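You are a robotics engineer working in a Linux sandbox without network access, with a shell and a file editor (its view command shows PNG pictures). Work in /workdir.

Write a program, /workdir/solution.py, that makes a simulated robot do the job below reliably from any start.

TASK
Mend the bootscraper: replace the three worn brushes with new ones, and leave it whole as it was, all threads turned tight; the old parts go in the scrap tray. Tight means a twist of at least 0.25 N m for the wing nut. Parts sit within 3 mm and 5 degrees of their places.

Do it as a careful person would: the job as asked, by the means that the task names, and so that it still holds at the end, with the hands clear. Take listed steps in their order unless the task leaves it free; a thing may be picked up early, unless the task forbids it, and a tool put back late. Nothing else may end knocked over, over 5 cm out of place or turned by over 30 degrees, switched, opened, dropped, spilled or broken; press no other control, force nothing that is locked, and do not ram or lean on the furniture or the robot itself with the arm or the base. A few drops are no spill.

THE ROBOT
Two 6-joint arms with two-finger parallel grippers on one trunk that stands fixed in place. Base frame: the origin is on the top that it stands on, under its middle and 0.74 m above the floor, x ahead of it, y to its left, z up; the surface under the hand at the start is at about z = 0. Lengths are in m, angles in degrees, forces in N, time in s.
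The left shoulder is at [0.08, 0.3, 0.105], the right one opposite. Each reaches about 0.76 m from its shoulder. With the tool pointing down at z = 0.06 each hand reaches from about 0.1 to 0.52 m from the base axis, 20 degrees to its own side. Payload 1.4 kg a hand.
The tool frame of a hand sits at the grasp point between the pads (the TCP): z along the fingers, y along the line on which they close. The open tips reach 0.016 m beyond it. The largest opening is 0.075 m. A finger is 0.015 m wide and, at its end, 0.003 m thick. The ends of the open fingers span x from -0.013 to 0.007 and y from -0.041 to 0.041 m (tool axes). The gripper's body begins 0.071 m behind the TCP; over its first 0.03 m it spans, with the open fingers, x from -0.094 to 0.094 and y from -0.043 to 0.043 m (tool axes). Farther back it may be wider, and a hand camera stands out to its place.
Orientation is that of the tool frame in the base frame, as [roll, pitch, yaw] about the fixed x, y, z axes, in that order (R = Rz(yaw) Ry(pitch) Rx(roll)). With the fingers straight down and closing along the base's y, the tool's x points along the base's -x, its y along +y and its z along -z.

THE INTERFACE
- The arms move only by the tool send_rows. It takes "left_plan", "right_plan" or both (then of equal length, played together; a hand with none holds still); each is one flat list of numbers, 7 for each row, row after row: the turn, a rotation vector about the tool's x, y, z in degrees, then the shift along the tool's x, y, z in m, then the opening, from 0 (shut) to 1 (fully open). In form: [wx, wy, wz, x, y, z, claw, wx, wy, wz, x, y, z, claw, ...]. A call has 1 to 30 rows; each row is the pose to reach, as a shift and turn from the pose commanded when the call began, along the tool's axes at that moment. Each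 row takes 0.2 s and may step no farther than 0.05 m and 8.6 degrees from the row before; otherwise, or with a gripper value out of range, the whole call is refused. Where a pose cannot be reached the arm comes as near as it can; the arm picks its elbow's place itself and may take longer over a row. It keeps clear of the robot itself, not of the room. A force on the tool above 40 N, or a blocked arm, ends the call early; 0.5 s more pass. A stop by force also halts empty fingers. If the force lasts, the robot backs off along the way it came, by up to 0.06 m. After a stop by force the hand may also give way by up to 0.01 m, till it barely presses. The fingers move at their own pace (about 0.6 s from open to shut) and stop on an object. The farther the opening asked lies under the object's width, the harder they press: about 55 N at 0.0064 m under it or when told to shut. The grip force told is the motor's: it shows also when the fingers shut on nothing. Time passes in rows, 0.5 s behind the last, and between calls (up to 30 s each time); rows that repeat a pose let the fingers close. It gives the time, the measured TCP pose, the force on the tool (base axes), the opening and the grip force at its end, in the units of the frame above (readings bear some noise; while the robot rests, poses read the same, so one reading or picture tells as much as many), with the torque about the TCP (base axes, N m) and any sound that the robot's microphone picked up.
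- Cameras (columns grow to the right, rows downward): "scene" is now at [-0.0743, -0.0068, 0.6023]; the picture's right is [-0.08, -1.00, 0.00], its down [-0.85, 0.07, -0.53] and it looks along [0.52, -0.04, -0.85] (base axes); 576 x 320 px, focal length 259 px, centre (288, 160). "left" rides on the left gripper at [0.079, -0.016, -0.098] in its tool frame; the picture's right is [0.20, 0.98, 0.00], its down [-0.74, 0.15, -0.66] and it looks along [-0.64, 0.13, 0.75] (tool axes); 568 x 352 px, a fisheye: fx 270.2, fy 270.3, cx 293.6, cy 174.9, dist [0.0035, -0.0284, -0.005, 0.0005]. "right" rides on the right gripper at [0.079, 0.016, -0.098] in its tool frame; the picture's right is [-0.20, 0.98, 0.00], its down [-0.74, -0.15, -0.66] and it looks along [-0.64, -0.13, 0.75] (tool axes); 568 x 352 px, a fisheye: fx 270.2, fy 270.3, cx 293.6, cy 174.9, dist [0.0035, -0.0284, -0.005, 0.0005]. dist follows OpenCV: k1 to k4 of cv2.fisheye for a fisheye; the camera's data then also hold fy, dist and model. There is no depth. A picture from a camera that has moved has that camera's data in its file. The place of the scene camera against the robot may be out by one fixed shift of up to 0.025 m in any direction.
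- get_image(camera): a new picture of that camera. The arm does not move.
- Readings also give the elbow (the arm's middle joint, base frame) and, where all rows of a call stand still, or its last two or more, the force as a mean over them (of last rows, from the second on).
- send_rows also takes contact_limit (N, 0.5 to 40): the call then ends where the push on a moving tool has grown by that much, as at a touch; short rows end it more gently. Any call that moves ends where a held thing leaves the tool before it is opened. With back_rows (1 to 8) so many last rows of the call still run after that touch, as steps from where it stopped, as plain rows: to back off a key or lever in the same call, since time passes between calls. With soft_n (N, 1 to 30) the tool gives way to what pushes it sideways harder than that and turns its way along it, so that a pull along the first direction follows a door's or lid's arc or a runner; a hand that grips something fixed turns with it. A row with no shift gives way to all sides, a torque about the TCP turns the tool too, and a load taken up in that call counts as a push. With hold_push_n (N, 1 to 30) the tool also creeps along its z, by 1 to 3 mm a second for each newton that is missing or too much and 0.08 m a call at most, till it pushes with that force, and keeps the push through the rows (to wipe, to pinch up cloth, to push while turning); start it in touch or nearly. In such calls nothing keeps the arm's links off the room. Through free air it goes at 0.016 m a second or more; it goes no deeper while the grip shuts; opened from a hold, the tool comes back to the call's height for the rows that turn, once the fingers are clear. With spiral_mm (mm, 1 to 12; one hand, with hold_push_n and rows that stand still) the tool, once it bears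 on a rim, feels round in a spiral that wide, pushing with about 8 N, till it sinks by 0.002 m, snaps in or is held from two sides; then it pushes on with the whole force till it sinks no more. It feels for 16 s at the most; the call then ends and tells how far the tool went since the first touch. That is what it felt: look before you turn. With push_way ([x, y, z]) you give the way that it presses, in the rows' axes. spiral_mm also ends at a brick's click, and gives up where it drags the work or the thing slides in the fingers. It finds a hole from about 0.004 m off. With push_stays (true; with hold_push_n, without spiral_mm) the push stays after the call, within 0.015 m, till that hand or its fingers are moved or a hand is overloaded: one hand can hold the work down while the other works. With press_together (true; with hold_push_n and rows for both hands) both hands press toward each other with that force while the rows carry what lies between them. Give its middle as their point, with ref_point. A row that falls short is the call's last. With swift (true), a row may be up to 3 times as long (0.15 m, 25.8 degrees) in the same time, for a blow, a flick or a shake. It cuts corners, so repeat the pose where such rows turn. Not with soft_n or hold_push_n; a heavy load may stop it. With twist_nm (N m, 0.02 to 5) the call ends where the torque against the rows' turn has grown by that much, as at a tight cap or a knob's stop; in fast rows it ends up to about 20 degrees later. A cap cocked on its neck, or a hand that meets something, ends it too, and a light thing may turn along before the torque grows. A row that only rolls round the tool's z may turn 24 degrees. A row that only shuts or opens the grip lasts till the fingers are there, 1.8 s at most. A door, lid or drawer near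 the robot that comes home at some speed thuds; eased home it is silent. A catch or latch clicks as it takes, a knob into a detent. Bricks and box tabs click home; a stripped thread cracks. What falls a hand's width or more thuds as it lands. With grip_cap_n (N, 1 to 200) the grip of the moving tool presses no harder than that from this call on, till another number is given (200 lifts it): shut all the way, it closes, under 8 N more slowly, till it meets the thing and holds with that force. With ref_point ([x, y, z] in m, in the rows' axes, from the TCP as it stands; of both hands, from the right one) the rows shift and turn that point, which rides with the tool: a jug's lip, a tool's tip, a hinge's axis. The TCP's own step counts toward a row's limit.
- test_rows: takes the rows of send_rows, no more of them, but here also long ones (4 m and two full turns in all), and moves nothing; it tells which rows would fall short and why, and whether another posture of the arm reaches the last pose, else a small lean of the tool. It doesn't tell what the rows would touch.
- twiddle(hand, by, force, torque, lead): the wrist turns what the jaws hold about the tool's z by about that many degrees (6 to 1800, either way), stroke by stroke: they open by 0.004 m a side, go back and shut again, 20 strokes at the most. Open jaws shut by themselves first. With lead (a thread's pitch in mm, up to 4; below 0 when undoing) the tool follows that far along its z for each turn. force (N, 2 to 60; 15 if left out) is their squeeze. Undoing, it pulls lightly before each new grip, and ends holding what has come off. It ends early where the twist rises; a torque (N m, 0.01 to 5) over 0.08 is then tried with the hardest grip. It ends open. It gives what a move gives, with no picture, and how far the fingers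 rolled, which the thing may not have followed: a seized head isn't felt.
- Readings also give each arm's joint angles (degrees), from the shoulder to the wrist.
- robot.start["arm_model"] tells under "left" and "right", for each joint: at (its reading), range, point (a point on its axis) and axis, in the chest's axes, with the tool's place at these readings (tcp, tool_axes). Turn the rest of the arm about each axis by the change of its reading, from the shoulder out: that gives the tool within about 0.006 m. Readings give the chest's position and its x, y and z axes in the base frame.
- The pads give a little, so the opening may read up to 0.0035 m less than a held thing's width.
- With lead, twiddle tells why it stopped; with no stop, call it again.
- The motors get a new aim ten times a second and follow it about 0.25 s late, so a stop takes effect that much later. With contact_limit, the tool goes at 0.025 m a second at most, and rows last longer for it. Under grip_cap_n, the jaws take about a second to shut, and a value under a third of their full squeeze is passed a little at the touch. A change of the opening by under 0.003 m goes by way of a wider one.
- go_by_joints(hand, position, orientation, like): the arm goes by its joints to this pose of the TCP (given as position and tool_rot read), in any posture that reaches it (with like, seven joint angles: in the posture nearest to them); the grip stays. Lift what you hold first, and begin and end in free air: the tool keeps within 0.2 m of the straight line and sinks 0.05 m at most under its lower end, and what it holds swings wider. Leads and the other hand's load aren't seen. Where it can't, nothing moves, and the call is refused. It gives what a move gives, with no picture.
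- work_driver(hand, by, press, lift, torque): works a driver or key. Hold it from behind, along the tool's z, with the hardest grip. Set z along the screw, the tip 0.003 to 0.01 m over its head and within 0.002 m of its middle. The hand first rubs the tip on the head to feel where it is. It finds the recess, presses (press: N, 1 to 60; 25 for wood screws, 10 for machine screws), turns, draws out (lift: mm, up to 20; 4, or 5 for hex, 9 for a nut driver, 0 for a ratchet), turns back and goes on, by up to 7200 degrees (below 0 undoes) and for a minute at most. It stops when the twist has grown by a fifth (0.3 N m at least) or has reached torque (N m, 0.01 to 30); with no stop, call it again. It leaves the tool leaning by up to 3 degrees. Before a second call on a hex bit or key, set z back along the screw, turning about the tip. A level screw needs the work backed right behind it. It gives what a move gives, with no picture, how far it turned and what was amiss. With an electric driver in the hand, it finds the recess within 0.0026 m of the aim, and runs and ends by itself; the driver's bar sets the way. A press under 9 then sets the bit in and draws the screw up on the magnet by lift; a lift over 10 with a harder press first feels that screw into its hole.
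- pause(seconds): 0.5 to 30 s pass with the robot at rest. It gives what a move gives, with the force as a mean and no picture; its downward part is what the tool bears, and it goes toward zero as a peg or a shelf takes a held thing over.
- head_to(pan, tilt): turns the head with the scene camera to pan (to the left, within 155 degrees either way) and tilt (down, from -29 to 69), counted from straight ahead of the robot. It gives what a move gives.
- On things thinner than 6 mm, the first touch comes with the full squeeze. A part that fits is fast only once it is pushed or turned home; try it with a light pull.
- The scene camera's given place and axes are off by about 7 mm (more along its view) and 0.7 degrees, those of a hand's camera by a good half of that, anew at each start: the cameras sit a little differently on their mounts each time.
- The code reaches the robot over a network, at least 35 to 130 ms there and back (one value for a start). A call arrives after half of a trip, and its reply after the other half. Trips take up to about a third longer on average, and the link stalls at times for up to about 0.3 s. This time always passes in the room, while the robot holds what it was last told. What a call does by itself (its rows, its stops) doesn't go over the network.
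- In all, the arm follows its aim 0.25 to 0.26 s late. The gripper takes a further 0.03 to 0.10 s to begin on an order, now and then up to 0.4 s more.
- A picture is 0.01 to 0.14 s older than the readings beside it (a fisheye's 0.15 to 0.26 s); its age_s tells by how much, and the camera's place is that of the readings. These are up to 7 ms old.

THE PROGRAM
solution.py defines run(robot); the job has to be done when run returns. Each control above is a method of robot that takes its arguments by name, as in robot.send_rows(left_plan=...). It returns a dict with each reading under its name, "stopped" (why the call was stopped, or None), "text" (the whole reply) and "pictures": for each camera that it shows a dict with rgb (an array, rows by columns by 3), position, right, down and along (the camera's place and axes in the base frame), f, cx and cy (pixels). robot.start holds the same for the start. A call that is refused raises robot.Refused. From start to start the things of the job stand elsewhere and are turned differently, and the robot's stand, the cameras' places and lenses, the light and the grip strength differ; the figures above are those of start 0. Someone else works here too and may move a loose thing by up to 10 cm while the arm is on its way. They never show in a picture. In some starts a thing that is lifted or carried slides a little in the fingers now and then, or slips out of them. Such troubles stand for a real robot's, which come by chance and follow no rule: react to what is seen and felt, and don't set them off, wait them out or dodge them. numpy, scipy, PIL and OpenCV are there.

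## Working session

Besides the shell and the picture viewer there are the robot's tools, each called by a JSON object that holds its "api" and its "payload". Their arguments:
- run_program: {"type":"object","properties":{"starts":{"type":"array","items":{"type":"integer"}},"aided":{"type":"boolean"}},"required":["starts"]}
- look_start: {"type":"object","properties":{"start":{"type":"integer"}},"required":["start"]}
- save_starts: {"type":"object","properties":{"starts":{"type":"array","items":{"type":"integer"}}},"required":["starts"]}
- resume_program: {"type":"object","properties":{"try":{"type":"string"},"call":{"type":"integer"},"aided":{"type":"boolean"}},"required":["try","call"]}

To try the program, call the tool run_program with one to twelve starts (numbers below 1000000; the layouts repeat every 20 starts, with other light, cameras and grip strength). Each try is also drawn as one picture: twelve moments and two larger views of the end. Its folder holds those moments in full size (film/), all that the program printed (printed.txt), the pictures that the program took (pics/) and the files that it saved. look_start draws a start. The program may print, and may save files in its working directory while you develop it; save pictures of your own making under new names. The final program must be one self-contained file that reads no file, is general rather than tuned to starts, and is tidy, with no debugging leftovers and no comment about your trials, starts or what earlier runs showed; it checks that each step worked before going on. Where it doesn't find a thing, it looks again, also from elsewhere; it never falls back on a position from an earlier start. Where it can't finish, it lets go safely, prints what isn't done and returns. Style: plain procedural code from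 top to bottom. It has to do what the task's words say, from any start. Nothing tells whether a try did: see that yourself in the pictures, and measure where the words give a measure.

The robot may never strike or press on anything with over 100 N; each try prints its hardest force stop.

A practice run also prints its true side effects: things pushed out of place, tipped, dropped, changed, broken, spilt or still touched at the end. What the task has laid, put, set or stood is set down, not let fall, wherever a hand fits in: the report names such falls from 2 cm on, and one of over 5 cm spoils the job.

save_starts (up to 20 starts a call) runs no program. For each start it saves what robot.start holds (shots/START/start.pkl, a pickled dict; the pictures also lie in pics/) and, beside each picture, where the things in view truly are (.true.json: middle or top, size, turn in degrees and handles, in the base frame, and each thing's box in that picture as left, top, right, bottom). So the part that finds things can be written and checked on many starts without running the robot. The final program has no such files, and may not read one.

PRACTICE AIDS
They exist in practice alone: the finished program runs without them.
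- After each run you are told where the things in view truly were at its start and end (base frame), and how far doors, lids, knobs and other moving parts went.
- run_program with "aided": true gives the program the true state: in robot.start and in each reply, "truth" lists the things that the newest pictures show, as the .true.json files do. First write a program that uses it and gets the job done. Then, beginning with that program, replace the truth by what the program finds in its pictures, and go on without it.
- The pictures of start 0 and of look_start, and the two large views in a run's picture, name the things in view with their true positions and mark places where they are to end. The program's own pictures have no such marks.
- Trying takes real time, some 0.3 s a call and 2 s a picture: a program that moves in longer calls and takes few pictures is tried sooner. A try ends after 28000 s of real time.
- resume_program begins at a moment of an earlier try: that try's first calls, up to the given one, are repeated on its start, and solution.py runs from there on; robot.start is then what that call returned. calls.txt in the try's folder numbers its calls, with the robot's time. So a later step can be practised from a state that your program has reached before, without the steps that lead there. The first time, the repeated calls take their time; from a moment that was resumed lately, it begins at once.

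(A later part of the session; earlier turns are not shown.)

```bash
cd /workdir/dev; cat g_handle.py
```

```text
# ---------------------------------------------------------------- picking up and setting down

def frame(host):
    return place(host) if host else np.eye(4)


def nearer_arm(T):
    return min(S["arms"].values(), key=lambda arm: reach(arm, T))


def may_work(arm, T, slack=0.0):
    """Whether T is on this arm's side, or not too far across in front of the mast."""
    return arm is nearer_arm(T) or abs(bearing(arm, T)) < 71 + slack and reach(arm, T) < 0.6


def over_base(T):
    return bool(np.all(np.abs(apply(inv(place("base")), T[:3, 3])[:2]) < (0.11, 0.14)))


def ways_round(thing, seats):
    return [seat @ turn(z=yaw) for seat in seats for yaw in range(0, 360, thing["period"])]


def grip_pose(kind, x, yaw, lean):
    """The tool's pose on a part, with the ends of the pads at the part's gripping height."""
    pads = shift(y=kind["middle"]) @ turn(z=yaw) @ down(x, 0, kind["height"] + 0.00006 * lean, 0, lean)
    return pads @ shift(0.001, 0, -0.011)


def way_in(thing, T, G):
    """The poses of a tool that holds a part by G, from the mouth of the part's seat down to T."""
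    pivot = turn(z=180 * (G[0, 0] > 0)) @ shift(0.092, 0.02) if thing["period"] == 180 else np.eye(4)
    return [T @ pivot @ shift(x / 1000, y / 1000, z / 1000) @ turn(x=-roll, y=pitch) @ inv(pivot) @ G
            for x, y, z, roll, pitch in thing["way_in"]]


def fits(arm, thing, T, G, on_base, room=0.003):
    """With what ease the hand, holding a part at T by G, reaches into its seat and out; 0 if it lacks reach or room."""
    poses = [T @ G] + on_base * [shift(z=thing["entry"] + 0.008) @ T @ G, *way_in(thing, T, G)[:1]]
    if within_reach(arm, poses) and clearance(poses[:1], hand_points(thing["opening"]))[0] > room:
        return min(ease(arm, poses), 3.3)
    return 0


def can_descend(arm, T):
    return allowed(arm, [shift(z=0.06) @ T, T, shift(y=-0.012 * arm["side"]) @ T])


def choose_grip(name, host, seats):
    """A hand, its pose on the thing and its sideways tilt; if there is one, such that it also reaches a seat."""
    thing, T = S["things"][name], place(name)
    ends = [frame(host) @ seat for seat in seats]
    arms = [arm for arm in S["arms"].values() if may_work(arm, T, 3)]
    arms.sort(key=lambda arm: max(reach(arm, end) for end in [T, *ends]))
    offsets = np.roll(thing["offsets"], -(thing["misses"] // 2))
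    grips = [(grip_pose(thing, x, yaw, lean), tilt) for lean in thing["leans"] for x in offsets for yaw in (0, 180)
             for tilt in ((0,) if thing["host"] else (0, 5, -5, 10, -10, 14, -14))]
    risks = [round(100 * intrusion([T @ tilted(G, tilt)], BODY)[0] + abs(tilt) / 5 + 2 * (abs(G[0, 3]) > 0.045)) for G, tilt in grips]
    for risk in sorted(set(risks)):
        choices = []
        for G, tilt, arm in ((*grips[k], arm) for k in np.flatnonzero(np.equal(risks, risk)) for arm in arms):
            here = fits(arm, thing, T, tilted(G, tilt), over_base(T), 0.003 - abs(tilt) / 5000)
            if here:
                steep = G[2, 2] < -0.92 + 0.06 * (thing["period"] == 360)
                there = max(fits(arm, thing, end, G, host == "base") if steep else 0 for end in ends) if ends else here
                choices.append((-min(here, there) - here / 100, len(choices), arm, G, tilt))
        for _, _, arm, G, tilt in sorted(choices):
            if can_descend(arm, T @ tilted(G, tilt)):
                return arm, G, tilt
    for arm in S["arms"].values():
        go_home(arm)
    if thing["misses"]:
        lose_track(name)
    raise Trouble("no hand can take hold of the %s" % name)


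def tilted(G, tilt):
    return shift(z=0.0004 * abs(tilt)) @ G @ turn(x=tilt)


def take_hold(arm, name, G):
    """Note that the hand holds this thing. The pads square it up; the rest is as it was measured."""
    thing = S["things"][name]
    off = unnudge(inv(place(name) @ G) @ tool(arm)) * [1, 0, 1, 0, 1, 0]
    thing.update(host=arm["name"], seat=inv(G @ nudge(off)), misses=0)
    arm.update({"load": thing, "held gap": arm["gap"]})


def close_on(arm, name, G, width, play=0.004, force=200, step=0.015, press=0.0):
    """Bring the open fingers to their pose on a part, and close them on it."""
    note_truth(name)  #D
    goal = place(name) @ G
    if not go(arm, goal, step=step, press=press) and apart(tool(arm), goal)[0] > 0.004:
        go(arm, goal, press=press)
    x, y, z = (tool(arm) - goal)[:3, 3]
    if norm([x, y, max(z, 0)]) > 0.002 + play:
        raise Trouble("the fingers did not get down beside the %s" % name)
    grip(arm, 0, force)
    if not holds(arm, width - 0.001, play):
        raise Trouble("the fingers did not close on the %s" % name)


def pick_up(arm, name, G, tilt):
    thing, T = S["things"][name], place(name)
    host, seat, grasp, entry = thing["host"], thing["seat"], tilted(G, tilt), thing["entry"] * over_base(T)
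    opening = next((wide for wide in (OPEN, 0.062) if clearance([T @ grasp], hand_points(wide))[0] > 0.008), 0)
    find(arm, host or name, T @ grasp, OPEN)
    travel(arm, shift(z=thing["hover"]) @ place(name) @ grasp, max(opening, thing["opening"]))
    if host or thing["marks"]:
        check_place(arm, host or name)
    close_on(arm, name, grasp, thing["width"])
    take_hold(arm, name, G)
    note_truth(name)  #D
    lift(arm, entry)
    if thing["kind"] == "side brush" and host:
        held = thing["seat"]
        photo(arm)
        if apart(held, thing["seat"])[0] > 0.01:
            set_down(arm, host, seat, False)
            raise Trouble("the %s slid in the fingers" % name)
    if doorway(arm, tool(arm)) is not None:
        go(arm, doorway(arm, tool(arm)))
    note_truth(name)  #D


def doorway(arm, T):
    """If the load is hemmed in above T, as between the studs: the pose a step nearer where it is free."""
    nearer = T @ shift(y=-0.04 * np.sign(T[0, 1]))
    room = clearance([shift(z=0.02) @ P for P in (T, nearer)], bulk(arm, arm["gap"]))
    return nearer if room[0] < 0.01 < room[1] else None


def lift(arm, entry):
    above = shift(z=entry + 0.015) @ tool(arm)
    go(arm, above, step=0.012)
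    if tool(arm)[2, 3] < above[2, 3] - 0.012:
        name = arm["load"]["name"]
        go(arm, tool(arm))
        lose_track(name)
        raise Trouble("the %s does not come up" % name)


def free_spots(kind, arms, reserved=(), ample=0.05):
    """Poses on the table with room for a thing, best first: off to one hand's side, or handy for both."""
    spots = [shift(x, y) @ turn(z=yaw) for x in np.arange(0.02, 0.45, 0.02) for y in np.arange(-0.7, 0.71, 0.02)
             if all(0.18 < reach(arm, shift(x, y)) < 0.42 and may_work(arm, shift(x, y)) and not snagged(arm, shift(x, y, 0.03))
                    for arm in arms)
             for yaw in (0, 45, 90, 135)]
    room = clearance(spots, cloud(kind["boxes"], 0.025), [*reserved, (place("base"), LEAFLET)])
    cost = -4 * np.minimum(room, ample)
    for k, T in enumerate(spots):
        far, (x, y) = max(reach(arm, T) for arm in arms), T[:2, 3]
        if len(arms) > 1:
            cost[k] += far + abs(T[0, 0]) / 20 - min(x, 0.16)
        else:
            edges = 0.12 - x, 0.2 - abs(y), abs(y) + 0.14 - abs(table_end(arms[0]["side"]))
            cost[k] += 0.4 * abs(far - 0.27) + 0.5 * np.maximum(edges, 0).sum()
    return [spots[k] for k in np.argsort(cost) if room[k] > 0.022]


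def parking(arm, relay):
    """Where to put the held thing for now. Room is kept for handing brushes over and for the side brushes."""
    thing, both, reserved = arm["load"], list(S["arms"].values()), []
    if not relay:
        reserved = [(T, [box((-0.1, 0.1), (-0.032, 0.032), (0, 0.04), DARK)]) for T in free_spots(NEW_BRUSH, both)[:1]]
        for name in hosted("base") if thing["kind"] == "nut" else []:
            if name.endswith("side brush"):
                reserved += [(T, SIDE_BRUSH["boxes"]) for T in free_spots(SIDE_BRUSH, [nearer_arm(place(name))], reserved)[:1]]
    users = both if relay else [arm]
    for arms, kept, room in (users, reserved, 0.02), (users, reserved, 0.008), (users, [], 0.008), ([arm], [], 0.003):
        for T in free_spots(thing, arms, kept)[:200]:
            for way in T, T @ turn(z=180):
                if fits(arm, thing, way, inv(thing["seat"]), False, room) and can_descend(arm, way @ inv(thing["seat"])):
                    log("  PARK", thing["name"], (1000 * way[:2, 3]).round(), "room", room)  #D
                    return way
    raise Missing("there is no room on the table for the %s" % thing["name"])


def feel_way(arm, goal, entry, depth, shifts):
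    """Lower a part to this depth under the mouth of its place, trying these shifts. Returns the one that let it in.

    It is in if it sinks by most of that depth, counted from the mouth or from where it has come down on the rim."""
    rim = entry
    for aside in (shift(*xyz) for xyz in shifts):
        go(arm, shift(z=entry + 0.005) @ aside @ goal, step=0.008)
        note_truth(arm["load"]["name"])  #D
        go(arm, shift(z=entry - depth) @ aside @ goal, step=max(depth / 3, 0.005), press=1)
        log("  sunk %.1f" % (1000 * (goal[2, 3] + entry - tool(arm)[2, 3])))  #D
        height = tool(arm)[2, 3] - goal[2, 3]
        if height < min(rim, entry + 0.005) - max(0.65 * depth, depth - 0.008):
            return aside
        rim = max(rim, height)
        go(arm, shift(z=entry + 0.012) @ aside @ goal)
    return None


def approach(arm, host, seat):
    """Carry the held thing to just above its seat, and measure both anew."""
    thing = arm["load"]
    entry = thing["entry"] * (host == "base")
    if host:
        find(arm, host, shift(z=entry) @ frame(host) @ seat @ inv(thing["seat"]))
    above = shift(z=0.045 if host == "tray" else entry + 0.018) @ frame(host) @ seat
    door = doorway(arm, above @ inv(thing["seat"]))
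    travel(arm, above @ inv(thing["seat"]) if door is None else door)
    if host == "base":
        check_place(arm, host)
    elif thing["slides"]:
        photo(arm)
    if door is not None:
        go(arm, shift(z=entry + 0.018) @ frame(host) @ seat @ inv(thing["seat"]), step=0.012)


def set_down(arm, host, seat, afresh=True):
    """Lower the held thing onto the table or into its seat till it bears there, and let go."""
    thing = arm["load"]
    if afresh:
        approach(arm, host, seat)
    T, G, entry = frame(host) @ seat, inv(thing["seat"]), thing["entry"] * (host == "base")
    note_truth(thing["name"])  #D
    aside = np.eye(4)
    if host == "tray":
        aside = feel_way(arm, T @ G, 0.031, 0.031, np.outer([0, -0.013, 0.013], T[:3, 0]))
        T = T if aside is None else aside @ T
    elif entry and afresh and thing["tries"]:
        facing = turn(z=heading(T @ G @ turn(y=180)))
        aside = feel_way(arm, T @ G, entry, min(entry, 0.012), [apply(facing, (x / 1000, y / 1000, 0)) for x, y in thing["tries"]])
        T = T if aside is None else blend(T, aside @ T, 0.7)
    if aside is not None or not entry:
        if entry and thing["way_in"]:
            go(arm, *way_in(thing, T, G), step=0.006 if thing["kind"] == "new brush" else 0.01)
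        go(arm, T @ G, step=0.01, press=4)
        for yaw in (2, -2) if entry and thing["kind"] == "side brush" else ():
            if tool(arm)[2, 3] > (T @ G)[2, 3] + 0.007:
                go(arm, T @ turn(z=yaw) @ way_in(thing, np.eye(4), G)[-1], T @ G, press=4)
    note_truth(thing["name"])  #D
    log("  short %.1f" % (1000 * (tool(arm)[2, 3] - (T @ G)[2, 3])))  #D
    if thing["slides"] and tool(arm)[2, 3] > (T @ G)[2, 3] + 0.003:
        photo(arm)
    if place(thing["name"])[2, 3] > T[2, 3] + (0.022 if not entry else 0.007 if thing["tries"] else 0.005):
        thing["misses"] += 1
        go(arm, shift(z=entry + 0.025) @ T @ G, step=0.012)
        raise Trouble("the %s did not go down into its place" % thing["name"])
    let_go(arm)
    if host:
        thing.update(host=host, seat=seat)
    note_truth(thing["name"])  #D
    go(arm, shift(z=thing["hover"]) @ tool(arm), step=0.015)
    if entry and thing["slides"]:
        check_seat(arm, thing["name"])
    note_truth(thing["name"])  #D


def check_seat(arm, name):
    """Make sure that a brush has stayed down and straight in its seat."""
    pic = photo(arm)
    see(pic, "base", 0.75)
    T, share = measure(pic, name, np.r_[0.003, 0.003, 0.005, 0.04, 0.04, 0.03])
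    distance, degrees = apart(T, place(name))
    if share > 0.7 and (distance > 0.006 or degrees > 5):
        lose_track(name)
        raise Trouble("the %s sits askew" % name)


def let_go(arm):
    """Stop pressing, then open the fingers a little."""
    thing, arm["load"] = arm["load"], None
    put(thing["name"], flat(place(thing["name"])), 0.003, 3)
    go(arm, shift(z=0.0005) @ tool(arm))
    grip(arm, thing["width"] + 0.012)


def wing_grip(roll, way):
    """The tool's pose on a nut's wing tips, this far round from its top; way 1 has the camera on the outside."""
    return shift(z=0.014) @ turn(x=roll) @ grip_pose(dict(middle=0, height=-0.003), 0, -90 * way * np.sign(roll), 0)


def other_grips(thing):
    """Poses of the tool on a part that lies any side up, and the width there; those nearest to its top come first."""
    for roll in 0, 90, -90, 180:
        y, z = apply(turn(x=-roll), corners_of(thing))[:, 1:].T
        y = y[z > z.max() - 0.015]
        face = dict(middle=(y.min() + y.max()) / 2, height=z.max() - 0.011)
        for lean, x in ((lean, x) for lean in (0, 15, 30) for x in np.array([0, 0.3, -0.3]) * size_of(thing)[2]):
            for yaw in 0, 180:
                yield turn(x=roll) @ grip_pose(face, x, yaw, lean), np.ptp(y)
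        if thing["kind"] == "nut" and not roll:
            yield from ((wing_grip(side * degrees, way), 0.04) for degrees in (60, 68, 45, 95, 80, 110, 125)
                        for side in (1, -1) for way in (1, -1))


def pick_up_askew(name):
    """Take hold of a part that lies askew, wherever the hand finds room; after misses, in other ways."""
    thing, T = S["things"][name], place(name)
    arms = sorted(S["arms"].values(), key=lambda arm: reach(arm, T))
    grips = [(*grip, tilt) for tilt in (0, 15, -15, 30, -30) for grip in other_grips(thing)]
    if thing["misses"] > 1:
        np.random.default_rng(thing["misses"]).shuffle(grips)
    for G, width, tilt in grips:
        poses = [shift(z=rise) @ T @ G @ turn(x=tilt) for rise in np.arange(0, 0.009, 0.001)]
        for opening in (min(width + 0.024, OPEN), min(width + 0.012, OPEN)) if poses[0][2, 2] < -0.5 else ():
            free = ((clearance(poses, hand_points(opening, 0.02), TABLE_TOP) > -0.001)
                    & (clearance(poses, hand_points(opening, 0), TABLE_TOP) > 0.003)
                    & (clearance(poses, BODY, TABLE_TOP) > 0.012))
            grasp = poses[free.argmax()]
            for arm in arms if free.any() else ():
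                if has_access(arm, grasp):
                    log("GRIP askew", name, arm["name"], "tool tilt %.0f on part %.0f" % (180 - tilt_of(grasp), 180 - tilt_of(G)), "opening %.0f" % (1000 * opening), "rise", free.argmax(), tilt)  #D
                    travel(arm, grasp @ shift(z=-0.04), opening)
                    close_on(arm, name, inv(T) @ grasp, width, 0.011, 14 if thing["kind"] == "nut" else 200, 0.005, 1)
                    return take_hold(arm, name, G)
    raise Missing("no hand can take hold of the %s where it lies" % name)


def has_access(arm, T):
    """Whether the hand gets to T and away again, along its fingers as well as upwards."""
    poses = [shift(z=0.04) @ T @ shift(z=-0.04), T @ shift(z=-0.04), T, shift(z=0.04) @ T]
    return not intrusion([T], BODY)[0] and within_reach(arm, poses) and allowed(arm, poses) and way_to(arm, poses[1])


def stand_up(arm):
    """Put the held part on the table as nearly upright as the hand can turn it, and let it settle.

    A nut that would fall back is laid flat instead, where the hand has room to take it by the wing tips."""
    thing, opening = arm["load"], min(arm["gap"] + 0.012, OPEN)
    spots = np.array([T @ turn(z=yaw) for T in free_spots(thing, [arm], (), 0.1)[:300] for yaw in (0, 180)])
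    points, nut = hand_points(opening), thing["kind"] == "nut"
    for roll in sorted([*range(-30, 31, 5), 90, -90] if nut else range(-180, 180, 5), key=abs):
        lie = shift(z=-apply(turn(x=roll), corners_of(thing))[:, 2].min()) @ turn(x=roll)
        grasp = lie @ inv(thing["seat"])
        if grasp[2, 2] > -0.3 or apply(grasp, points)[:, 2].min() < 0.001 or apply(grasp, BODY)[:, 2].min() < 0.015:
            continue
        grasps = [grasp] + [turn(z=yaw) @ lie @ wing_grip(-60 * np.sign(roll), 1)
                            for yaw in (-20, 20) if nut and abs(roll) == 90]
        room = np.min([clearance(spots @ G, np.r_[points, points - [0, 0, 0.04]]) for G in grasps], 0)
        both_ways = np.minimum(room.reshape(-1, 2).min(1), 0.015).repeat(2)
        for k in np.argsort(-both_ways - np.minimum(room, 0.03), kind="stable"):
            T, out = spots[k] @ grasp, rad(bearing(arm, spots[k]))
            if (room[k] > 0.008 and abs(T[:2, 2] @ [np.cos(out), np.sin(out)]) < 0.4
                    and within_reach(arm, spots[k] @ grasps) and all(has_access(arm, G) for G in spots[k] @ grasps)):
                log("STAND UP", thing["name"], "roll", roll, "tool tilt %.0f" % (180 - tilt_of(T)), (1000 * T[:3, 3]).round(), "room %.0f" % (1000 * room[k]))  #D
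                travel(arm, shift(z=0.03) @ T)
                go(arm, T, step=0.006, press=1)
                note_truth(thing["name"])  #D
                lose_track(thing["name"])
                go(arm, tool(arm))
                grip(arm, opening)
                update(S["robot"].pause(seconds=1.5))
                go(arm, T @ shift(z=-0.015), step=0.003)
                return go(arm, T @ shift(z=-0.04), shift(z=0.04) @ T @ shift(z=-0.04), step=0.015)
    raise Missing("there is no room on the table for the %s" % thing["name"])


def bring(name, host=None, seats=()):
    """Carry a part to one of these seats, or to a free spot; by way of the table if no hand reaches both ends."""
    thing = S["things"][name]
    seats = ways_round(thing, seats)
    for _ in range(16):
        try:
            if thing["lost"]:
                search(name)
            if thing["host"] not in SIDE:
                pick_up_askew(name) if thing["askew"] else pick_up(*choose_grip_logged(name, host, seats))
            arm = S["arms"][thing["host"]]
            if thing["askew"]:
                stand_up(arm)
                continue
            for seat in seats if thing["misses"] < 2 else ():
                if fits(arm, thing, frame(host) @ seat, inv(thing["seat"]), host == "base"):
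                    return set_down(arm, host, seat)
            set_down(arm, None, parking(arm, bool(seats) and not thing["misses"]))
            if not seats:
                return None
        except Trouble as trouble:
            if thing["host"] not in SIDE:
                thing["misses"] += 1
                if thing["askew"] or thing["misses"] > 3:
                    lose_track(name)
            recover(trouble)
    raise Missing("the %s could not be brought to its place" % name)


def choose_grip_logged(name, host, seats):
    arm, G, tilt = choose_grip(name, host, seats)
    log("GRIP", name, arm["name"], G[:3, 3].round(3), "lean %.0f" % np.degrees(np.arccos(-G[2, 2])), tilt)  #D
    return arm, name, G, tilt


def recover(trouble):
    """Free an empty hand that is down among the things."""
    print("Trying again:", trouble)
    log("TROUBLE", trouble)  #D
    doubt("base", 0.002, 0.7)
    for arm in S["arms"].values():
        if not arm["load"] and not arm["home"]:
            grip(arm, max(arm["gap"] + 0.01, 0.052))
            go(arm, shift(z=np.clip(0.1 - tool(arm)[2, 3], 0.025, 0.06)) @ tool(arm))
        if not arm["home"]:
            settle(arm)
```

```bash
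cd /workdir/dev; cat h_job.py c_arm.py c_parts.py
```

```text
# ---------------------------------------------------------------- the wing nuts

NUT_GRIP = grip_pose(NUT, 0, 0, 10)


def nut_at(side, height, yaw):
    """The pose of a nut this far up its stud, with its wings along yaw."""
    return shift(*(place("base") @ NUT_SEATS[side])[:3, 3] + [0, 0, height]) @ turn(z=yaw)


def roll(arm, side, height, start, end, lead=0.0, step=16, opening=None, **options):
    """Turn the hand round the stud from one yaw to another, rising by lead for each turn."""
    yaws = np.linspace(start, end, int(abs(end - start) / step) + 2)[1:]
    return follow(arm, [nut_at(side, height + lead * (yaw - start) / 360, yaw) @ NUT_GRIP for yaw in yaws],
                  opening, swift=step > 8, **options)


def grip_nut(side, height):
    """Take a nut on its stud by the hub, with the nearer hand. Returns the arm and the yaw of the wings."""
    arm = nearer_arm(nut_at(side, 0, 0))
    out = bearing(arm, nut_at(side, 0, 0))
    yaw = out + wrap(heading(place(side + " wing nut")) - out, 180)
    for _ in range(7):
        try:
            find(arm, "base", nut_at(side, height, out) @ NUT_GRIP, OPEN)
            travel(arm, nut_at(side, height + NUT["hover"], yaw) @ NUT_GRIP)
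            check_place(arm, "base")
            go(arm, nut_at(side, height, yaw) @ NUT_GRIP, step=0.01)
            grip(arm, 0)
            if holds(arm, NUT["width"] - 0.001):
                return arm, yaw
            yaw = out + wrap(yaw + 60 - out, 180)
            raise Trouble("the fingers did not close on the hub of the %s wing nut" % side)
        except Trouble as trouble:
            recover(trouble)
    raise Trouble("the %s wing nut cannot be gripped on its stud" % side)


def regrip(arm, side, height, start, end, look):
    """Open, turn back by half a turn and close on the hub again."""
    grip(arm, OPEN)
    roll(arm, side, height, start, end)
    if look:
        doubt("base", 0.001, 0.3)
        see(photo(arm), "base", 0.75)
        go(arm, nut_at(side, height, end) @ NUT_GRIP)
    grip(arm, 0)
    return holds(arm, NUT["width"] - 0.001)


def unscrew(side):
    """Undo a nut by half turns under a light pull, till it comes up in the fingers."""
    name, height = side + " wing nut", 0.0
    arm, yaw = grip_nut(side, height)
    out = bearing(arm, nut_at(side, 0, 0))
    for stroke in range(24):
        before = tool(arm)[2, 3]
        roll(arm, side, height, yaw, out + 90, PITCH, 16 if stroke else 8, press=-4 if stroke else 0)
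        height = min(height + PITCH * (out + 90 - yaw) / 360, THREAD)
        S["things"][name]["seat"] = inv(place("base")) @ nut_at(side, height, out + 90)
        note_truth(name)  #D
        log("  rose %.1f h %.1f" % (1000 * (tool(arm)[2, 3] - before), 1000 * height))  #D
        if tool(arm)[2, 3] > before + 0.0035:
            S["things"][name].update(host=arm["name"], seat=inv(NUT_GRIP), misses=0)
            arm.update({"load": S["things"][name], "held gap": arm["gap"]})
            return lift(arm, NUT["entry"])
        yaw = out - 90
        if not regrip(arm, side, height, out + 90, yaw, stroke % 3 == 0):
            recover(Trouble("the fingers missed the hub of the " + name))
            arm, yaw = grip_nut(side, height)
    raise Missing("the %s does not come off" % name)


def tighten(side):
    """Run a nut down by half turns under a light push. Returns whether the twist stopped the hand at the thread's end."""
    name, height = side + " wing nut", THREAD
    arm, yaw = grip_nut(side, height)
    out = bearing(arm, nut_at(side, 0, 0))
    for stroke in range(24):
        stopped = roll(arm, side, height, yaw, out - 90, PITCH, 16 if height > PITCH else 6.5, press=2, twist_nm=0.4)
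        end = out + wrap(heading(tool(arm) @ turn(y=180)) - out)
        height = max(height + PITCH * (end - yaw) / 360, 0)
        S["things"][name]["seat"] = inv(place("base")) @ nut_at(side, height, end)
        note_truth(name)  #D
        if stopped:
            follow(arm, [nut_at(side, height, end - more) @ NUT_GRIP for more in (3, 6, 9, 9)])
            twist = arm["moment"][2]
            log("  TWIST", twist, "h %.1f" % (1000 * height))  #D
            note_truth(name)  #D
            go(arm, tool(arm))
            if twist > 0.45:
                break
        yaw = end + 180 if end < out - 80 else end
        if not regrip(arm, side, height, end, yaw, stroke % 3 == 0):
            recover(Trouble("the fingers missed the hub of the " + name))
            arm, yaw = grip_nut(side, height)
    else:
        height = THREAD
    grip(arm, OPEN)
    go(arm, shift(z=0.03) @ tool(arm))
    return height < THREAD / 2


def take_off_nut(side):
    """Undo a nut and put it aside. If it falls where no hand gets at it, that is seen to once the base is bare."""
    name = side + " wing nut"
    try:
        unscrew(side)
    except Trouble as trouble:
        recover(trouble)
    if S["things"][name]["host"] == "base":
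        raise Missing("the %s could not be undone" % name)
    try:
        bring(name)
    except Missing as why:
        if S["things"][name]["host"] in SIDE:
            raise
        print("For later:", why)
        log("LATER", why)  #D
        lose_track(name)


def put_on_nut(side):
    """Set a nut on its stud and turn it tight. If it does not run down, take it off and begin again."""
    name, stud = side + " wing nut", place("base") @ NUT_SEATS[side]
    for _ in range(3):
        bring(name, "base", [inv(place("base")) @ nut_at(side, THREAD, bearing(nearer_arm(stud), stud) + 20)])
        try:
            if tighten(side):
                S["things"][name]["tight"] = True
                return
            unscrew(side)
        except Trouble as trouble:
            if S["things"][name]["host"] == "base":
                lose_track(name)
            recover(trouble)
    raise Missing("the %s does not get tight" % name)


# ---------------------------------------------------------------- the job

def left_to_do():
    """The steps of the job that are not done, in words."""
    goals = {"worn brush": "tray", "new brush": "base", "side brush": "base"}
    steps = ["the %s is not %s" % (name, "in the tray" if goals[thing["kind"]] == "tray" else "on the base")
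             for name, thing in S["things"].items() if thing["host"] != goals.get(thing["kind"], thing["host"])]
    steps += ["the %s is not tightened" % name for name, thing in S["things"].items()
              if thing["kind"] == "nut" and "tight" not in thing]
    return steps or ["no brush is replaced"]


def withdraw(arm):
    """Put down what the hand still holds, and move it out of the way."""
    try:
        if arm["load"]:
            stand_up(arm)
        go_home(arm)
    except (Trouble, Missing) as why:
        print("The %s hand stays where it is:" % arm["name"], why)
        log("STAYS", why)  #D


def run(robot):
    begin(robot)
    try:
        survey()
        for side in "right", "left":
            take_off_nut(side)
            bring(side + " side brush")
        for k, seat in enumerate(TRAY_SEATS):
            bring("worn brush %d" % (k + 1), "tray", [seat])
        for name in [name for name, thing in S["things"].items() if thing["lost"]]:
            bring(name)
        for seat in SOLE_SEATS[::-1]:
            loose = [name for name in hosted(None) if name.startswith("new brush")]
            bring(min(loose, key=lambda name: norm(place(name)[:2, 3])), "base", [seat])
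        for side in "left", "right":
            bring(side + " side brush", "base", [SIDE_SEATS[side]])
            put_on_nut(side)
        print("Done: the new brushes are in, both wing nuts are tight, and the worn brushes are in the tray.")
        log("DONE")  #D
    except (Trouble, Missing) as why:
        print("Stopped, because %s. Not done: %s." % (why, "; ".join(left_to_do())))
        log("NOT DONE", why)  #D
    for arm in sorted(S["arms"].values(), key=lambda arm: not arm["load"]):
        withdraw(arm)

# ---------------------------------------------------------------- the arms

SIDE = {"left": 1, "right": -1}
JOINTS = [0, 1, 3, 4, 5, 6]
OPEN = 0.075
BACKLASH = np.array([0.14, 0, 0, 0.03, 0.07, 0.04])          # degrees by which each joint trails its motor
FRICTION = np.array([0.24, 0.55, 0.58, 0.43, 0.38, 0.37])    # degrees by which each motor trails its aim
DRAG = np.array([0, 1.6, 0.7, 0.7, 0, 0])                    # further degrees for each m of reach over 0.2
STIFFNESS = rad([80, 80, 80, 10, 10, 10])                    # N m per degree between aim and motor
GIVE = np.array([0, 0, 0, 0.47, 0.47, 0])                    # degrees per N m between motor and joint


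def forward(arm, q):
    """Tool pose and Jacobian at joint angles q."""
    T, lines = arm["chest"], []
    for axis, point, angle in zip(arm["axes"], arm["points"], rad(q - arm["at"])):
        lines.append((T[:3, :3] @ axis, apply(T, point)))
        R = rot(axis * angle)
        T = T @ pose(R, point - R @ point)
    T = T @ arm["tool"]
    return T, np.array([[*(cross_matrix(a) @ (T[:3, 3] - p)), *a] for a, p in lines]).T


def inverse(arm, T, q=None):
    """Joint angles for a tool pose (near q, if given), and whether they reach it."""
    if q is None:
        out = bearing(arm, T)
        q = np.array([out * arm["axes"][0][2], 25, 76, 79, 90, wrap(heading(T @ turn(y=180)) - out) * arm["axes"][5][2]])
    for _ in range(30):
        now, J = forward(arm, q)
        miss = np.r_[T[:3, 3] - now[:3, 3], rotvec(T[:3, :3] @ now[:3, :3].T)]
        if np.abs(miss).max() < 2e-5:
            return q, True
        step = np.linalg.solve(J.T @ J + 1e-5 * np.eye(6), J.T @ miss)
        q = q + np.degrees(step * min(1, 0.4 / np.abs(step).max()))
    return q, False


def bearing(arm, T):
    """The direction from the shoulder to T, in degrees."""
    x, y = T[:2, 3] - arm["points"][0][:2]
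    return np.degrees(np.arctan2(y, x))


def reach(arm, T):
    """The level distance from the shoulder to T."""
    return norm(T[:2, 3] - arm["points"][0][:2])


def sag(arm, q):
    """The degrees by which the hand's weight bends the wrist beyond its motors."""
    T, J = forward(arm, q)
    weight = np.array([0, 0, -9.0])
    return GIVE * (J.T @ np.r_[weight, np.cross(-0.1 * T[:3, 2], weight)])


def new_arm(start, name):
    model = start["arm_model"][name]
    arm = {key: np.array(model[source], float)[JOINTS]
           for key, source in (("axes", "axis"), ("points", "point"), ("at", "at"), ("range", "range"))}
    arm["axes"] /= norm(arm["axes"], axis=1)[:, None]
    u, _, vt = np.linalg.svd(np.array(model["tool_axes"]).T)
    arm.update(name=name, side=SIDE[name], tool=pose(u @ vt, model["tcp"]), chest=shift(*start["chest position"]))
    arm.update(motors=arm["at"], slack=np.zeros(6))
    take_readings(arm, start)
    arm.update(aim=arm["motors"], sent=arm["read"], opening=arm["gap"], jolted=False)
    return arm


def take_readings(arm, reply):
    name = arm["name"]
    arm["told"] = [[float(v) for v in reply[name + key]] for key in ("_position", "_tool_rot", "_joint angles")]
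    arm["read"] = pose_from(*arm["told"][:2])
    motors = inverse(arm, arm["read"], np.array(arm["told"][2])[JOINTS])[0]
    arm.update(motors=motors, slack=np.clip(arm["slack"] + arm["motors"] - motors, -BACKLASH, BACKLASH))
    arm["q"] = motors + arm["slack"] + sag(arm, motors)
    arm["gap"] = reply[name + "_finger_gap"]
    arm["squeeze"] = reply[name + "_gripper_force"]
    arm["force"] = np.array(reply[name + "_ft_force"])
    arm["moment"] = np.array(reply[name + "_moment"])

# ---------------------------------------------------------------- the parts
# Each part has x along its length, and its origin under its middle or its hole.
# boxes: its shape; sharp: whether its outline always shows; marks: what to search for; period: the turn after which it looks the same;
# entry: how far it sinks into its seat; way_in: shifts (mm), roll and pitch on its way there, which let the
# seat's sides guide it; tries: shifts (mm, ahead of the hand and to its left) for feeling it onto a stud;
# the rest tells how it is held.

STUD_Y, STUD_TOP, SIDE_TOP, PITCH, THREAD = 0.1015, 0.099, 0.086, 0.00125, 0.008
SOLE_GRIP = dict(period=180, entry=0.014, width=0.04, opening=0.05, weight=1.0, middle=0.0, height=0.0085,
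                 leans=(10, 20, 0, 30), offsets=(0, 0.02, -0.02, 0.035, -0.035, 0.06, -0.06), hover=0.05, tries=[])
BASE = dict(kind="base", sharp=True, period=180, least=0.2, marks=[box((-0.105, 0.105), (-0.135, 0.135), (0.007, 0.007), BLUE)],
            boxes=[box((-0.1047, 0.1047), (-0.1347, 0.1347), (0.0017, 0.0077), BLUE, 0.003)]
            + [part for T in (turn(), turn(z=180)) for part in moved(T, [
                box((-0.095, 0.095), (0.115, 0.119), (0.008, 0.036), BLUE, 0.001),
                box((-0.095, 0.095), (0.093, 0.115), (0.008, 0.022), BLUE),
                box((-0.086, 0.086), (0.05, 0.093), (0.008, 0.017), BLUE),
                box((-0.004, 0.004), (STUD_Y - 0.004, STUD_Y + 0.004), (0.008, STUD_TOP), UNKNOWN)])])
TRAY = dict(kind="tray", sharp=True, period=90, least=0.2, marks=[box((-0.11, 0.11), (-0.11, 0.11), (0.004, 0.03), RED)],
            boxes=[box((-0.108, 0.108), (-0.108, 0.108), (0, 0.004), RED)]
            + [part for yaw in (0, 90, 180, 270) for part in moved(turn(z=yaw), [
                box((-0.109, 0.109), (0.105, 0.109), (0, 0.035), RED, 0.001)])])
NEW_BRUSH = dict(SOLE_GRIP, kind="new brush", sharp=True, marks=[box((-0.072, 0.072), (-0.017, 0.017), (0.022, 0.036), GREEN)],
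                 way_in=[(-5, -4.5, 18, 8, 3.5), (-5, -4.5, 6, 8, 3.5), (3, -4.5, 6, 8, 3.5), (3, -4.5, 4, 8, 0),
                         (1, 3, 4, 8, 0), (1, 3, 1, 0, 0)], slides=(0, -0.003, 0.003, 0.006, 0.009),
                 boxes=[box((-0.092, 0.092), (-0.02, 0.02), (0, 0.014), WOOD, 0.0015),
                        box((-0.073, 0.073), (-0.018, 0.018), (0.014, 0.038), GREEN)])
WORN_BRUSH = dict(SOLE_GRIP, kind="worn brush", sharp=False, way_in=[], slides=(),
                  marks=[box((-0.085, 0.085), (-0.02, 0.02), (0.01, 0.03), WORN)],
                  boxes=[box((-0.092, 0.092), (-0.02, 0.02), (0, 0.014), WORN, 0.0015),
                         box((-0.076, 0.076), (-0.02, 0.02), (0.014, 0.038), UNKNOWN)])
SIDE_BRUSH = dict(kind="side brush", sharp=True, period=360, entry=STUD_TOP - 0.022, width=0.056, opening=0.075, weight=2.5,
                  middle=-0.016, height=0.035, leans=(15, 20, 25, 30), offsets=(0, -0.02), hover=0.05,
                  way_in=[(0, -2.5, 22, 0, 0), (0, -2.5, 5, 0, 0)], slides=(0, 0.015, 0.03),
                  tries=[(0, 0)] + [(r * np.cos(a), r * np.sin(a)) for r in (2, 4) for a in rad(range(0, 360, 60))],
                  marks=[box((-0.088, 0.088), (-0.024, 0.012), (0.064, 0.064), WOOD),
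                         box((-0.08, 0.08), (-0.044, -0.024), (0.06, 0.06), DARK)],
                  boxes=[box((-0.088, 0.088), (-0.024, 0.012), (0, 0.064), WOOD, 0.0016),
                         box((-0.08, 0.08), (-0.044, -0.024), (0.024, 0.062), DARK)])
NUT = dict(kind="nut", sharp=False, period=180, entry=STUD_TOP - SIDE_TOP - THREAD, width=0.0165, opening=0.075, weight=0.2,
           middle=0.0, height=0.009, leans=(10, 15, 20), offsets=(0,), hover=0.03, marks=[], way_in=[], slides=(),
           tries=[(-2, 0), (-2, 4.5), (-2, 0), (-4.5, 0), (0.5, 0), (-3, -2.3), (-3, 2.3), (-0.5, -2.3), (-0.5, 2.3), (-7, 0),
                  (-5.5, -2.3), (-5.5, 2.3), (3, 0), (2, -2.3), (2, 2.3), (-2, -4.5), (-9.5, 0)],
           boxes=[box((-0.02, 0.02), (-0.012, 0.012), (0, 0.022), UNKNOWN)])

WING = np.array([(7.5, 1.5), (11, 1.5), (20, 15), (19.5, 20), (16.5, 22), (13, 20.5), (7.5, 11)]) / 1000
NUT["solids"] = [(np.array([(side * x, y, z) for x, z in WING for y in (-0.0018, 0.0018)]), STEEL) for side in (-1, 1)] + [
    (np.array([(0.0083 * np.cos(a), 0.0083 * np.sin(a), z) for a in rad(range(0, 360, 30)) for z in (0, HUB_TOP)]), STEEL)]
for brush in NEW_BRUSH, WORN_BRUSH, SIDE_BRUSH:
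    brush["solids"] = [(cloud([b], 9), BROWN if brush is WORN_BRUSH else b[2]) for b in brush["boxes"]]

SOLE_SEATS = [shift(x, 0, 0.008) @ turn(z=90) for x in (-0.062, 0, 0.062)]
SIDE_SEATS = {"left": shift(0, STUD_Y, 0.022), "right": shift(0, -STUD_Y, 0.022) @ turn(z=180)}
NUT_SEATS = {"left": shift(0, STUD_Y, SIDE_TOP) @ turn(z=90), "right": shift(0, -STUD_Y, SIDE_TOP) @ turn(z=90)}
TRAY_SEATS = [shift(0, y, 0.004) for y in (-0.062, 0, 0.062)]
SEATS = {"new brush": SOLE_SEATS, "worn brush": SOLE_SEATS, "side brush": SIDE_SEATS.values(), "nut": []}
```

```bash
cd /workdir/dev; cat t_kin.py; cat t_kin_collect.py; cat z_debug.py
```

```text
from replay import *
import scipy.sparse as sp, scipy.sparse.linalg as sl
rows,arms=pickle.load(open('/tmp/kin.pkl','rb'))
rest={'green':(19,23,27),'worn':(19,23,27),'wing':(11,),'black':(32,54)}
R_=[]
for r in rows:
    z=1000*r['c'][2]
    if r['kind']=='wing' and (z<14 or 95<z<114): continue
    if r['kind']=='black' and (z<36 or (z<135 and abs(r['c'][0]-.36)<.035 and abs(r['c'][1])<.3)): continue
    if r['kind'] in('green','worn') and z<45: continue
    if r['tilt']>4: continue
    R_.append(r)
print(len(R_))
A={k:i for i,k in enumerate(arms)}; G={k:i for i,k in enumerate(sorted({(r['run'],r['g']) for r in R_}))}
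W={'wing':.2,'black':2.5,'green':1,'worn':1}
def feats(r,a):
    T,J=forward(a,r['q']); c=T[:3,3]+T[:3,2]*.005; Jp=J[:3]*np.pi/180
    sh=a['points'][0]; loc=np.c_[Jp,np.eye(3),np.cross([1,0,0],c-sh),np.cross([0,1,0],c-sh)]
    b=rad(bearing(a,T)); out=np.array([np.cos(b),np.sin(b),0]); side=np.array([-np.sin(b),np.cos(b),0])*a['side']; rc=reach(a,T)-.33; up=np.array([0,0,1.])
    tau=J[:3].T@np.array([0,0,-1.])
    g={'q1 sag':Jp[:,1]*tau[1]*20,'q2 sag':Jp[:,2]*tau[2]*20,'q1 load':Jp[:,1]*tau[1]*W[r['kind']],'q3 sag':Jp[:,3]*sag(a,r['q'])[3],'q4 sag':Jp[:,4]*sag(a,r['q'])[4],
       'tilty':loc[:,10]*.01,'tiltx':loc[:,9]*.01*a['side'],'q1':Jp[:,1],'q2':Jp[:,2],'q3':Jp[:,3],'q0 scale':Jp[:,0]*r['q'][0]*.01,
       'z r2':up*rc**2*.1,'out r':out*rc*.01,'z z':up*c[2]*.01}
    return T,loc,g
F=[feats(r,arms[r['run'],r['arm']]) for r in R_]
def solve(names,sd_arm,show=True):
    n=len(A)*11+len(G)*3+len(names); M=sp.lil_matrix((3*len(R_)+n,n)); y=np.zeros(3*len(R_)+n)
    for i,(r,(T,loc,g)) in enumerate(zip(R_,F)):
        ia=A[r['run'],r['arm']]*11; ig=len(A)*11+3*G[r['run'],r['g']]
        M[3*i:3*i+3,ia:ia+11]=loc; M[3*i:3*i+3,ig:ig+3]=T[:3,:3]
        for k,nm in enumerate(names): M[3*i:3*i+3,n-len(names)+k]=g[nm][:,None]
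        y[3*i:3*i+3]=r['c']-T[:3,3]
    sd=np.r_[np.tile(sd_arm,len(A)),np.tile([.03,.003,.03],len(G)),[10]*len(names)]
    M[3*len(R_):,:]=sp.diags(.0007/sd); M=M.tocsr(); w=np.ones(M.shape[0])
    for it in range(4):
        N=(M.T@sp.diags(w)@M).tocsc(); x=sl.spsolve(N,M.T@(w*y)); e=(y-M@x)[:3*len(R_)].reshape(-1,3)
        w[:3*len(R_)]=np.repeat(1/(1+(norm(e,axis=1)/.002)**2),3)
    X=x[:len(A)*11].reshape(-1,11); used=[A[k] for k in A if sum((r['run'],r['arm'])==k for r in R_)>25]
    print('median abs mm',(1000*np.median(abs(e),0)).round(2),'rms',(1000*np.sqrt(np.average(e**2,0,w[:3*len(R_):3]))).round(2),dict(zip(names,x[n-len(names):].round(2).tolist())))
    if show:
        for sdn in 'left','right':
            u=[A[k] for k in A if A[k] in used and k[1]==sdn]; print(sdn,len(u),'mean',X[u].mean(0).round(3),'sd',X[u].std(0).round(3))
    return X,e
sd=np.r_[.8,.8,.8,3,2.5,3.5,[.01]*3,.012,.012]
solve([],sd)
for nm in (['q1 sag'],['q2 sag'],['q1 load'],['q3 sag','q4 sag'],['q0 scale'],['z r2'],['out r'],['z z']): solve(nm,sd,False)
solve(list(F[0][2]),sd)
from replay import *
rows=[]; arms={}
for r in sorted(glob.glob('../runs/01[789]*')):
    run=r.split('/')[-1]; D=load(run)
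    S.update(pickle.loads(D['S'])); modernise(); g=0; last=None
    for n,a in S['arms'].items(): arms[run,n]={k:a[k] for k in ('chest','axes','points','at','tool','index','side','name')}; arms[run,n]['x']=S['x'][a['index']]
    for m in D['moves']:
        key=(m['name'],m['load'])
        if key!=last: g+=1; last=key
        if not m['load'] or not m['truth']: continue
        name=m['load']; k={"new": "green", "wor": "worn"}.get(name[:3], "wing" if "nut" in name else "black")
        ts=[t for t in m['truth'] if t['name'].startswith(k)]
        if not ts: continue
        t=min(ts,key=lambda t:norm(m['tool'][:3,3]-t['centre']))
        if norm(m['tool'][:3,3]-t['centre'])>.07: continue
        rows.append(dict(run=run,arm=m['name'],g=g,kind=k,q=m['q'],aim=m['qs'],c=np.array(t['centre']),F=m['F'],tilt=t['tilt'],yaw=t['yaw'],tool=m['tool'],t=m['t']))
pickle.dump((rows,arms),open('/tmp/kin.pkl','wb')); print(len(rows),len(arms))
a=arms[run,'left']; b=arms[run,'right']; print(a['points'],a['axes'],a['at'],a['tool'][:3,3]); print(b['points'],b['axes'],b['at'],b['tool'][:3,3])
X=np.array([v['x'] for (r,n),v in arms.items() if n=='right']); print('right mean',X.mean(0).round(3)); print('sd',X.std(0).round(3))
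X=np.array([v['x'] for (r,n),v in arms.items() if n=='left']); print('left mean',X.mean(0).round(3)); print('sd',X.std(0).round(3))

import pickle, sys, time, base64, zlib, copy, traceback
DBG = dict(lines=[], pics=[], moves=[], fits=[], checks=[], calls=0, step=0, depth=0)
np.set_printoptions(suppress=True, linewidth=200)
def log(*a):
    DBG["lines"].append(" ".join(str(x) for x in a))
    if a[0] == "TROUBLE":
        DBG["troubles"] = DBG.get("troubles", 0) + 1
        if DBG["troubles"] > globals().get("MAX_TROUBLES", 99): raise KeyboardInterrupt
def note_fit(pic, T, points, good):
    DBG["fits"].append((pic.get("n"), pixels(pic, apply(T, points)).astype(np.float32), good))
def state():
    return pickle.dumps({k: v for k, v in S.items() if k != "robot"})
def note_photo(pic):
    pic["n"] = len(DBG["pics"])
    raw = {k: v for k, v in pic.items() if k not in ("img", "maps", "hidden", "rgb", "arm")}
    DBG["pics"].append(dict(pic=raw, png=cv2.imencode(".png", pic["rgb"])[1], hidden=np.packbits(pic["hidden"]), arm=pic["arm"] and pic["arm"]["name"], S=zlib.compress(state()), truth=DBG.get("truth")))
    log("PHOTO", pic["n"], pic["arm"]["name"] if pic["arm"] else "scene")
def note_move(arm, reply, options):
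    DBG["moves"].append(dict(name=arm["name"], sent=arm["sent"], read=arm["read"], q=arm["q"], qs=arm["aim"], F=arm["force"], M=arm["moment"], opt=options, stop=reply["stopped"], truth=reply.get("truth"), tool=tool(arm), t=reply["time_s"], load=arm["load"] and arm["load"]["name"]))
    T = tool(arm)
    std = ("stopped", "stops so far", "text", "time_s", "chest", "head pan", "truth", "pictures", "left_", "right_", "left joints allow", "right joints allow")
    odd = {k: v for k, v in reply.items() if not k.startswith(std)}
    log("t%.0f" % reply["time_s"], "c%d" % DBG["calls"], arm["name"][0], (T[:3, 3] * 1000).round(1), "yaw %.1f" % heading(T @ turn(y=180)), "z", np.degrees(T[:2, 2]).round(1), "lag", (arm["q"] - arm["aim"]).round(1),
        "F", arm["force"], "Mz", arm["moment"][2], "gap %.1f" % (1000 * arm["gap"]), reply[arm["name"] + "_gripper_force"], options or "", (reply["stopped"] or "")[:200], odd or "")
def note_truth(name):
    if not DBG.get("truth"): return
    key = {"new": "green", "wor": "worn"}.get(name[:3], "wing" if "nut" in name else "black")
    T = place(name); c = apply(T, {"green": (0, 0, .019), "worn": (0, 0, .019), "wing": (0, 0, .011), "black": (0, -.016, .032)}[key])
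    ts = [t for t in DBG["truth"] if t["name"].startswith(key)]; b = [t for t in DBG["truth"] if t["name"].startswith("boots")]
    if not ts: return log("      TRUE none")
    t = min(ts, key=lambda t: norm(c - t["centre"]))
    log("      TRUE", name, (1000 * np.array(t["centre"])).round(), t["yaw"], t["tilt"], "est-true", (1000 * (c - t["centre"])).round(1), "%.1f" % wrap(heading(T) - t["yaw"], 180),
        *(["base", b[0]["centre"][:2], b[0]["yaw"], "est-true", (1000 * (place("base")[:2, 3] - b[0]["centre"][:2])).round(1)] if b else []))
class Counted:
    def __init__(self, robot): self._r = robot; self.start = robot.start; self.Refused = robot.Refused
    def __getattr__(self, key):
        def call(**kw):
            reply = getattr(self._r, key)(**kw); DBG["calls"] += 1
            DBG["truth"] = reply.get("truth") or DBG.get("truth"); DBG["reply"] = {k: v for k, v in reply.items() if k != "pictures"}
            if reply["time_s"] > globals().get("MAX_TIME", 9999) if "time_s" in reply else 0: raise KeyboardInterrupt
            return reply
        return call
def dump():
    open("log.txt", "w").write("\n".join(DBG["lines"]) + "\n")
    DBG["S"] = state()
    pickle.dump(DBG, open("log.pkl", "wb"))
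def stepped(f):
    def g(*a, **k):
        if DBG["depth"]: return f(*a, **k)
        DBG["step"] += 1
        if RESUME and DBG["step"] < RESUME[0]: return
        if DBG["step"] > globals().get("LAST_STEP", 99): raise KeyboardInterrupt
        DBG["checks"].append((DBG["step"], DBG["calls"], zlib.compress(state()), f.__name__))
        log("STEP", DBG["step"], "call", DBG["calls"], f.__name__, a[:2], "cpu %.0f" % time.process_time()); DBG["depth"] = 1
        try: return f(*a, **k)
        finally: DBG["depth"] = 0
    return g
RESUME = globals().get("RESUME")
for _n in STEPS if "STEPS" in globals() else ("survey", "take_off_nut", "bring", "put_on_nut"): globals()[_n] = stepped(globals()[_n])
_begin = begin
def begin(robot):
    global RESUME
    if "STATES" in globals(): RESUME = pick_state(robot)
    if RESUME:
        S.update(pickle.loads(zlib.decompress(base64.b64decode(RESUME[2]))), robot=robot); DBG["calls"] = RESUME[1]; freshen()
    else: _begin(robot)
_run = run
def run(robot):
    DBG["truth"] = robot.start.get("truth")
    try:
        _run(Counted(robot))
    except KeyboardInterrupt: pass
    except Exception:
        log(traceback.format_exc()); raise
    finally:
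        dump()
```

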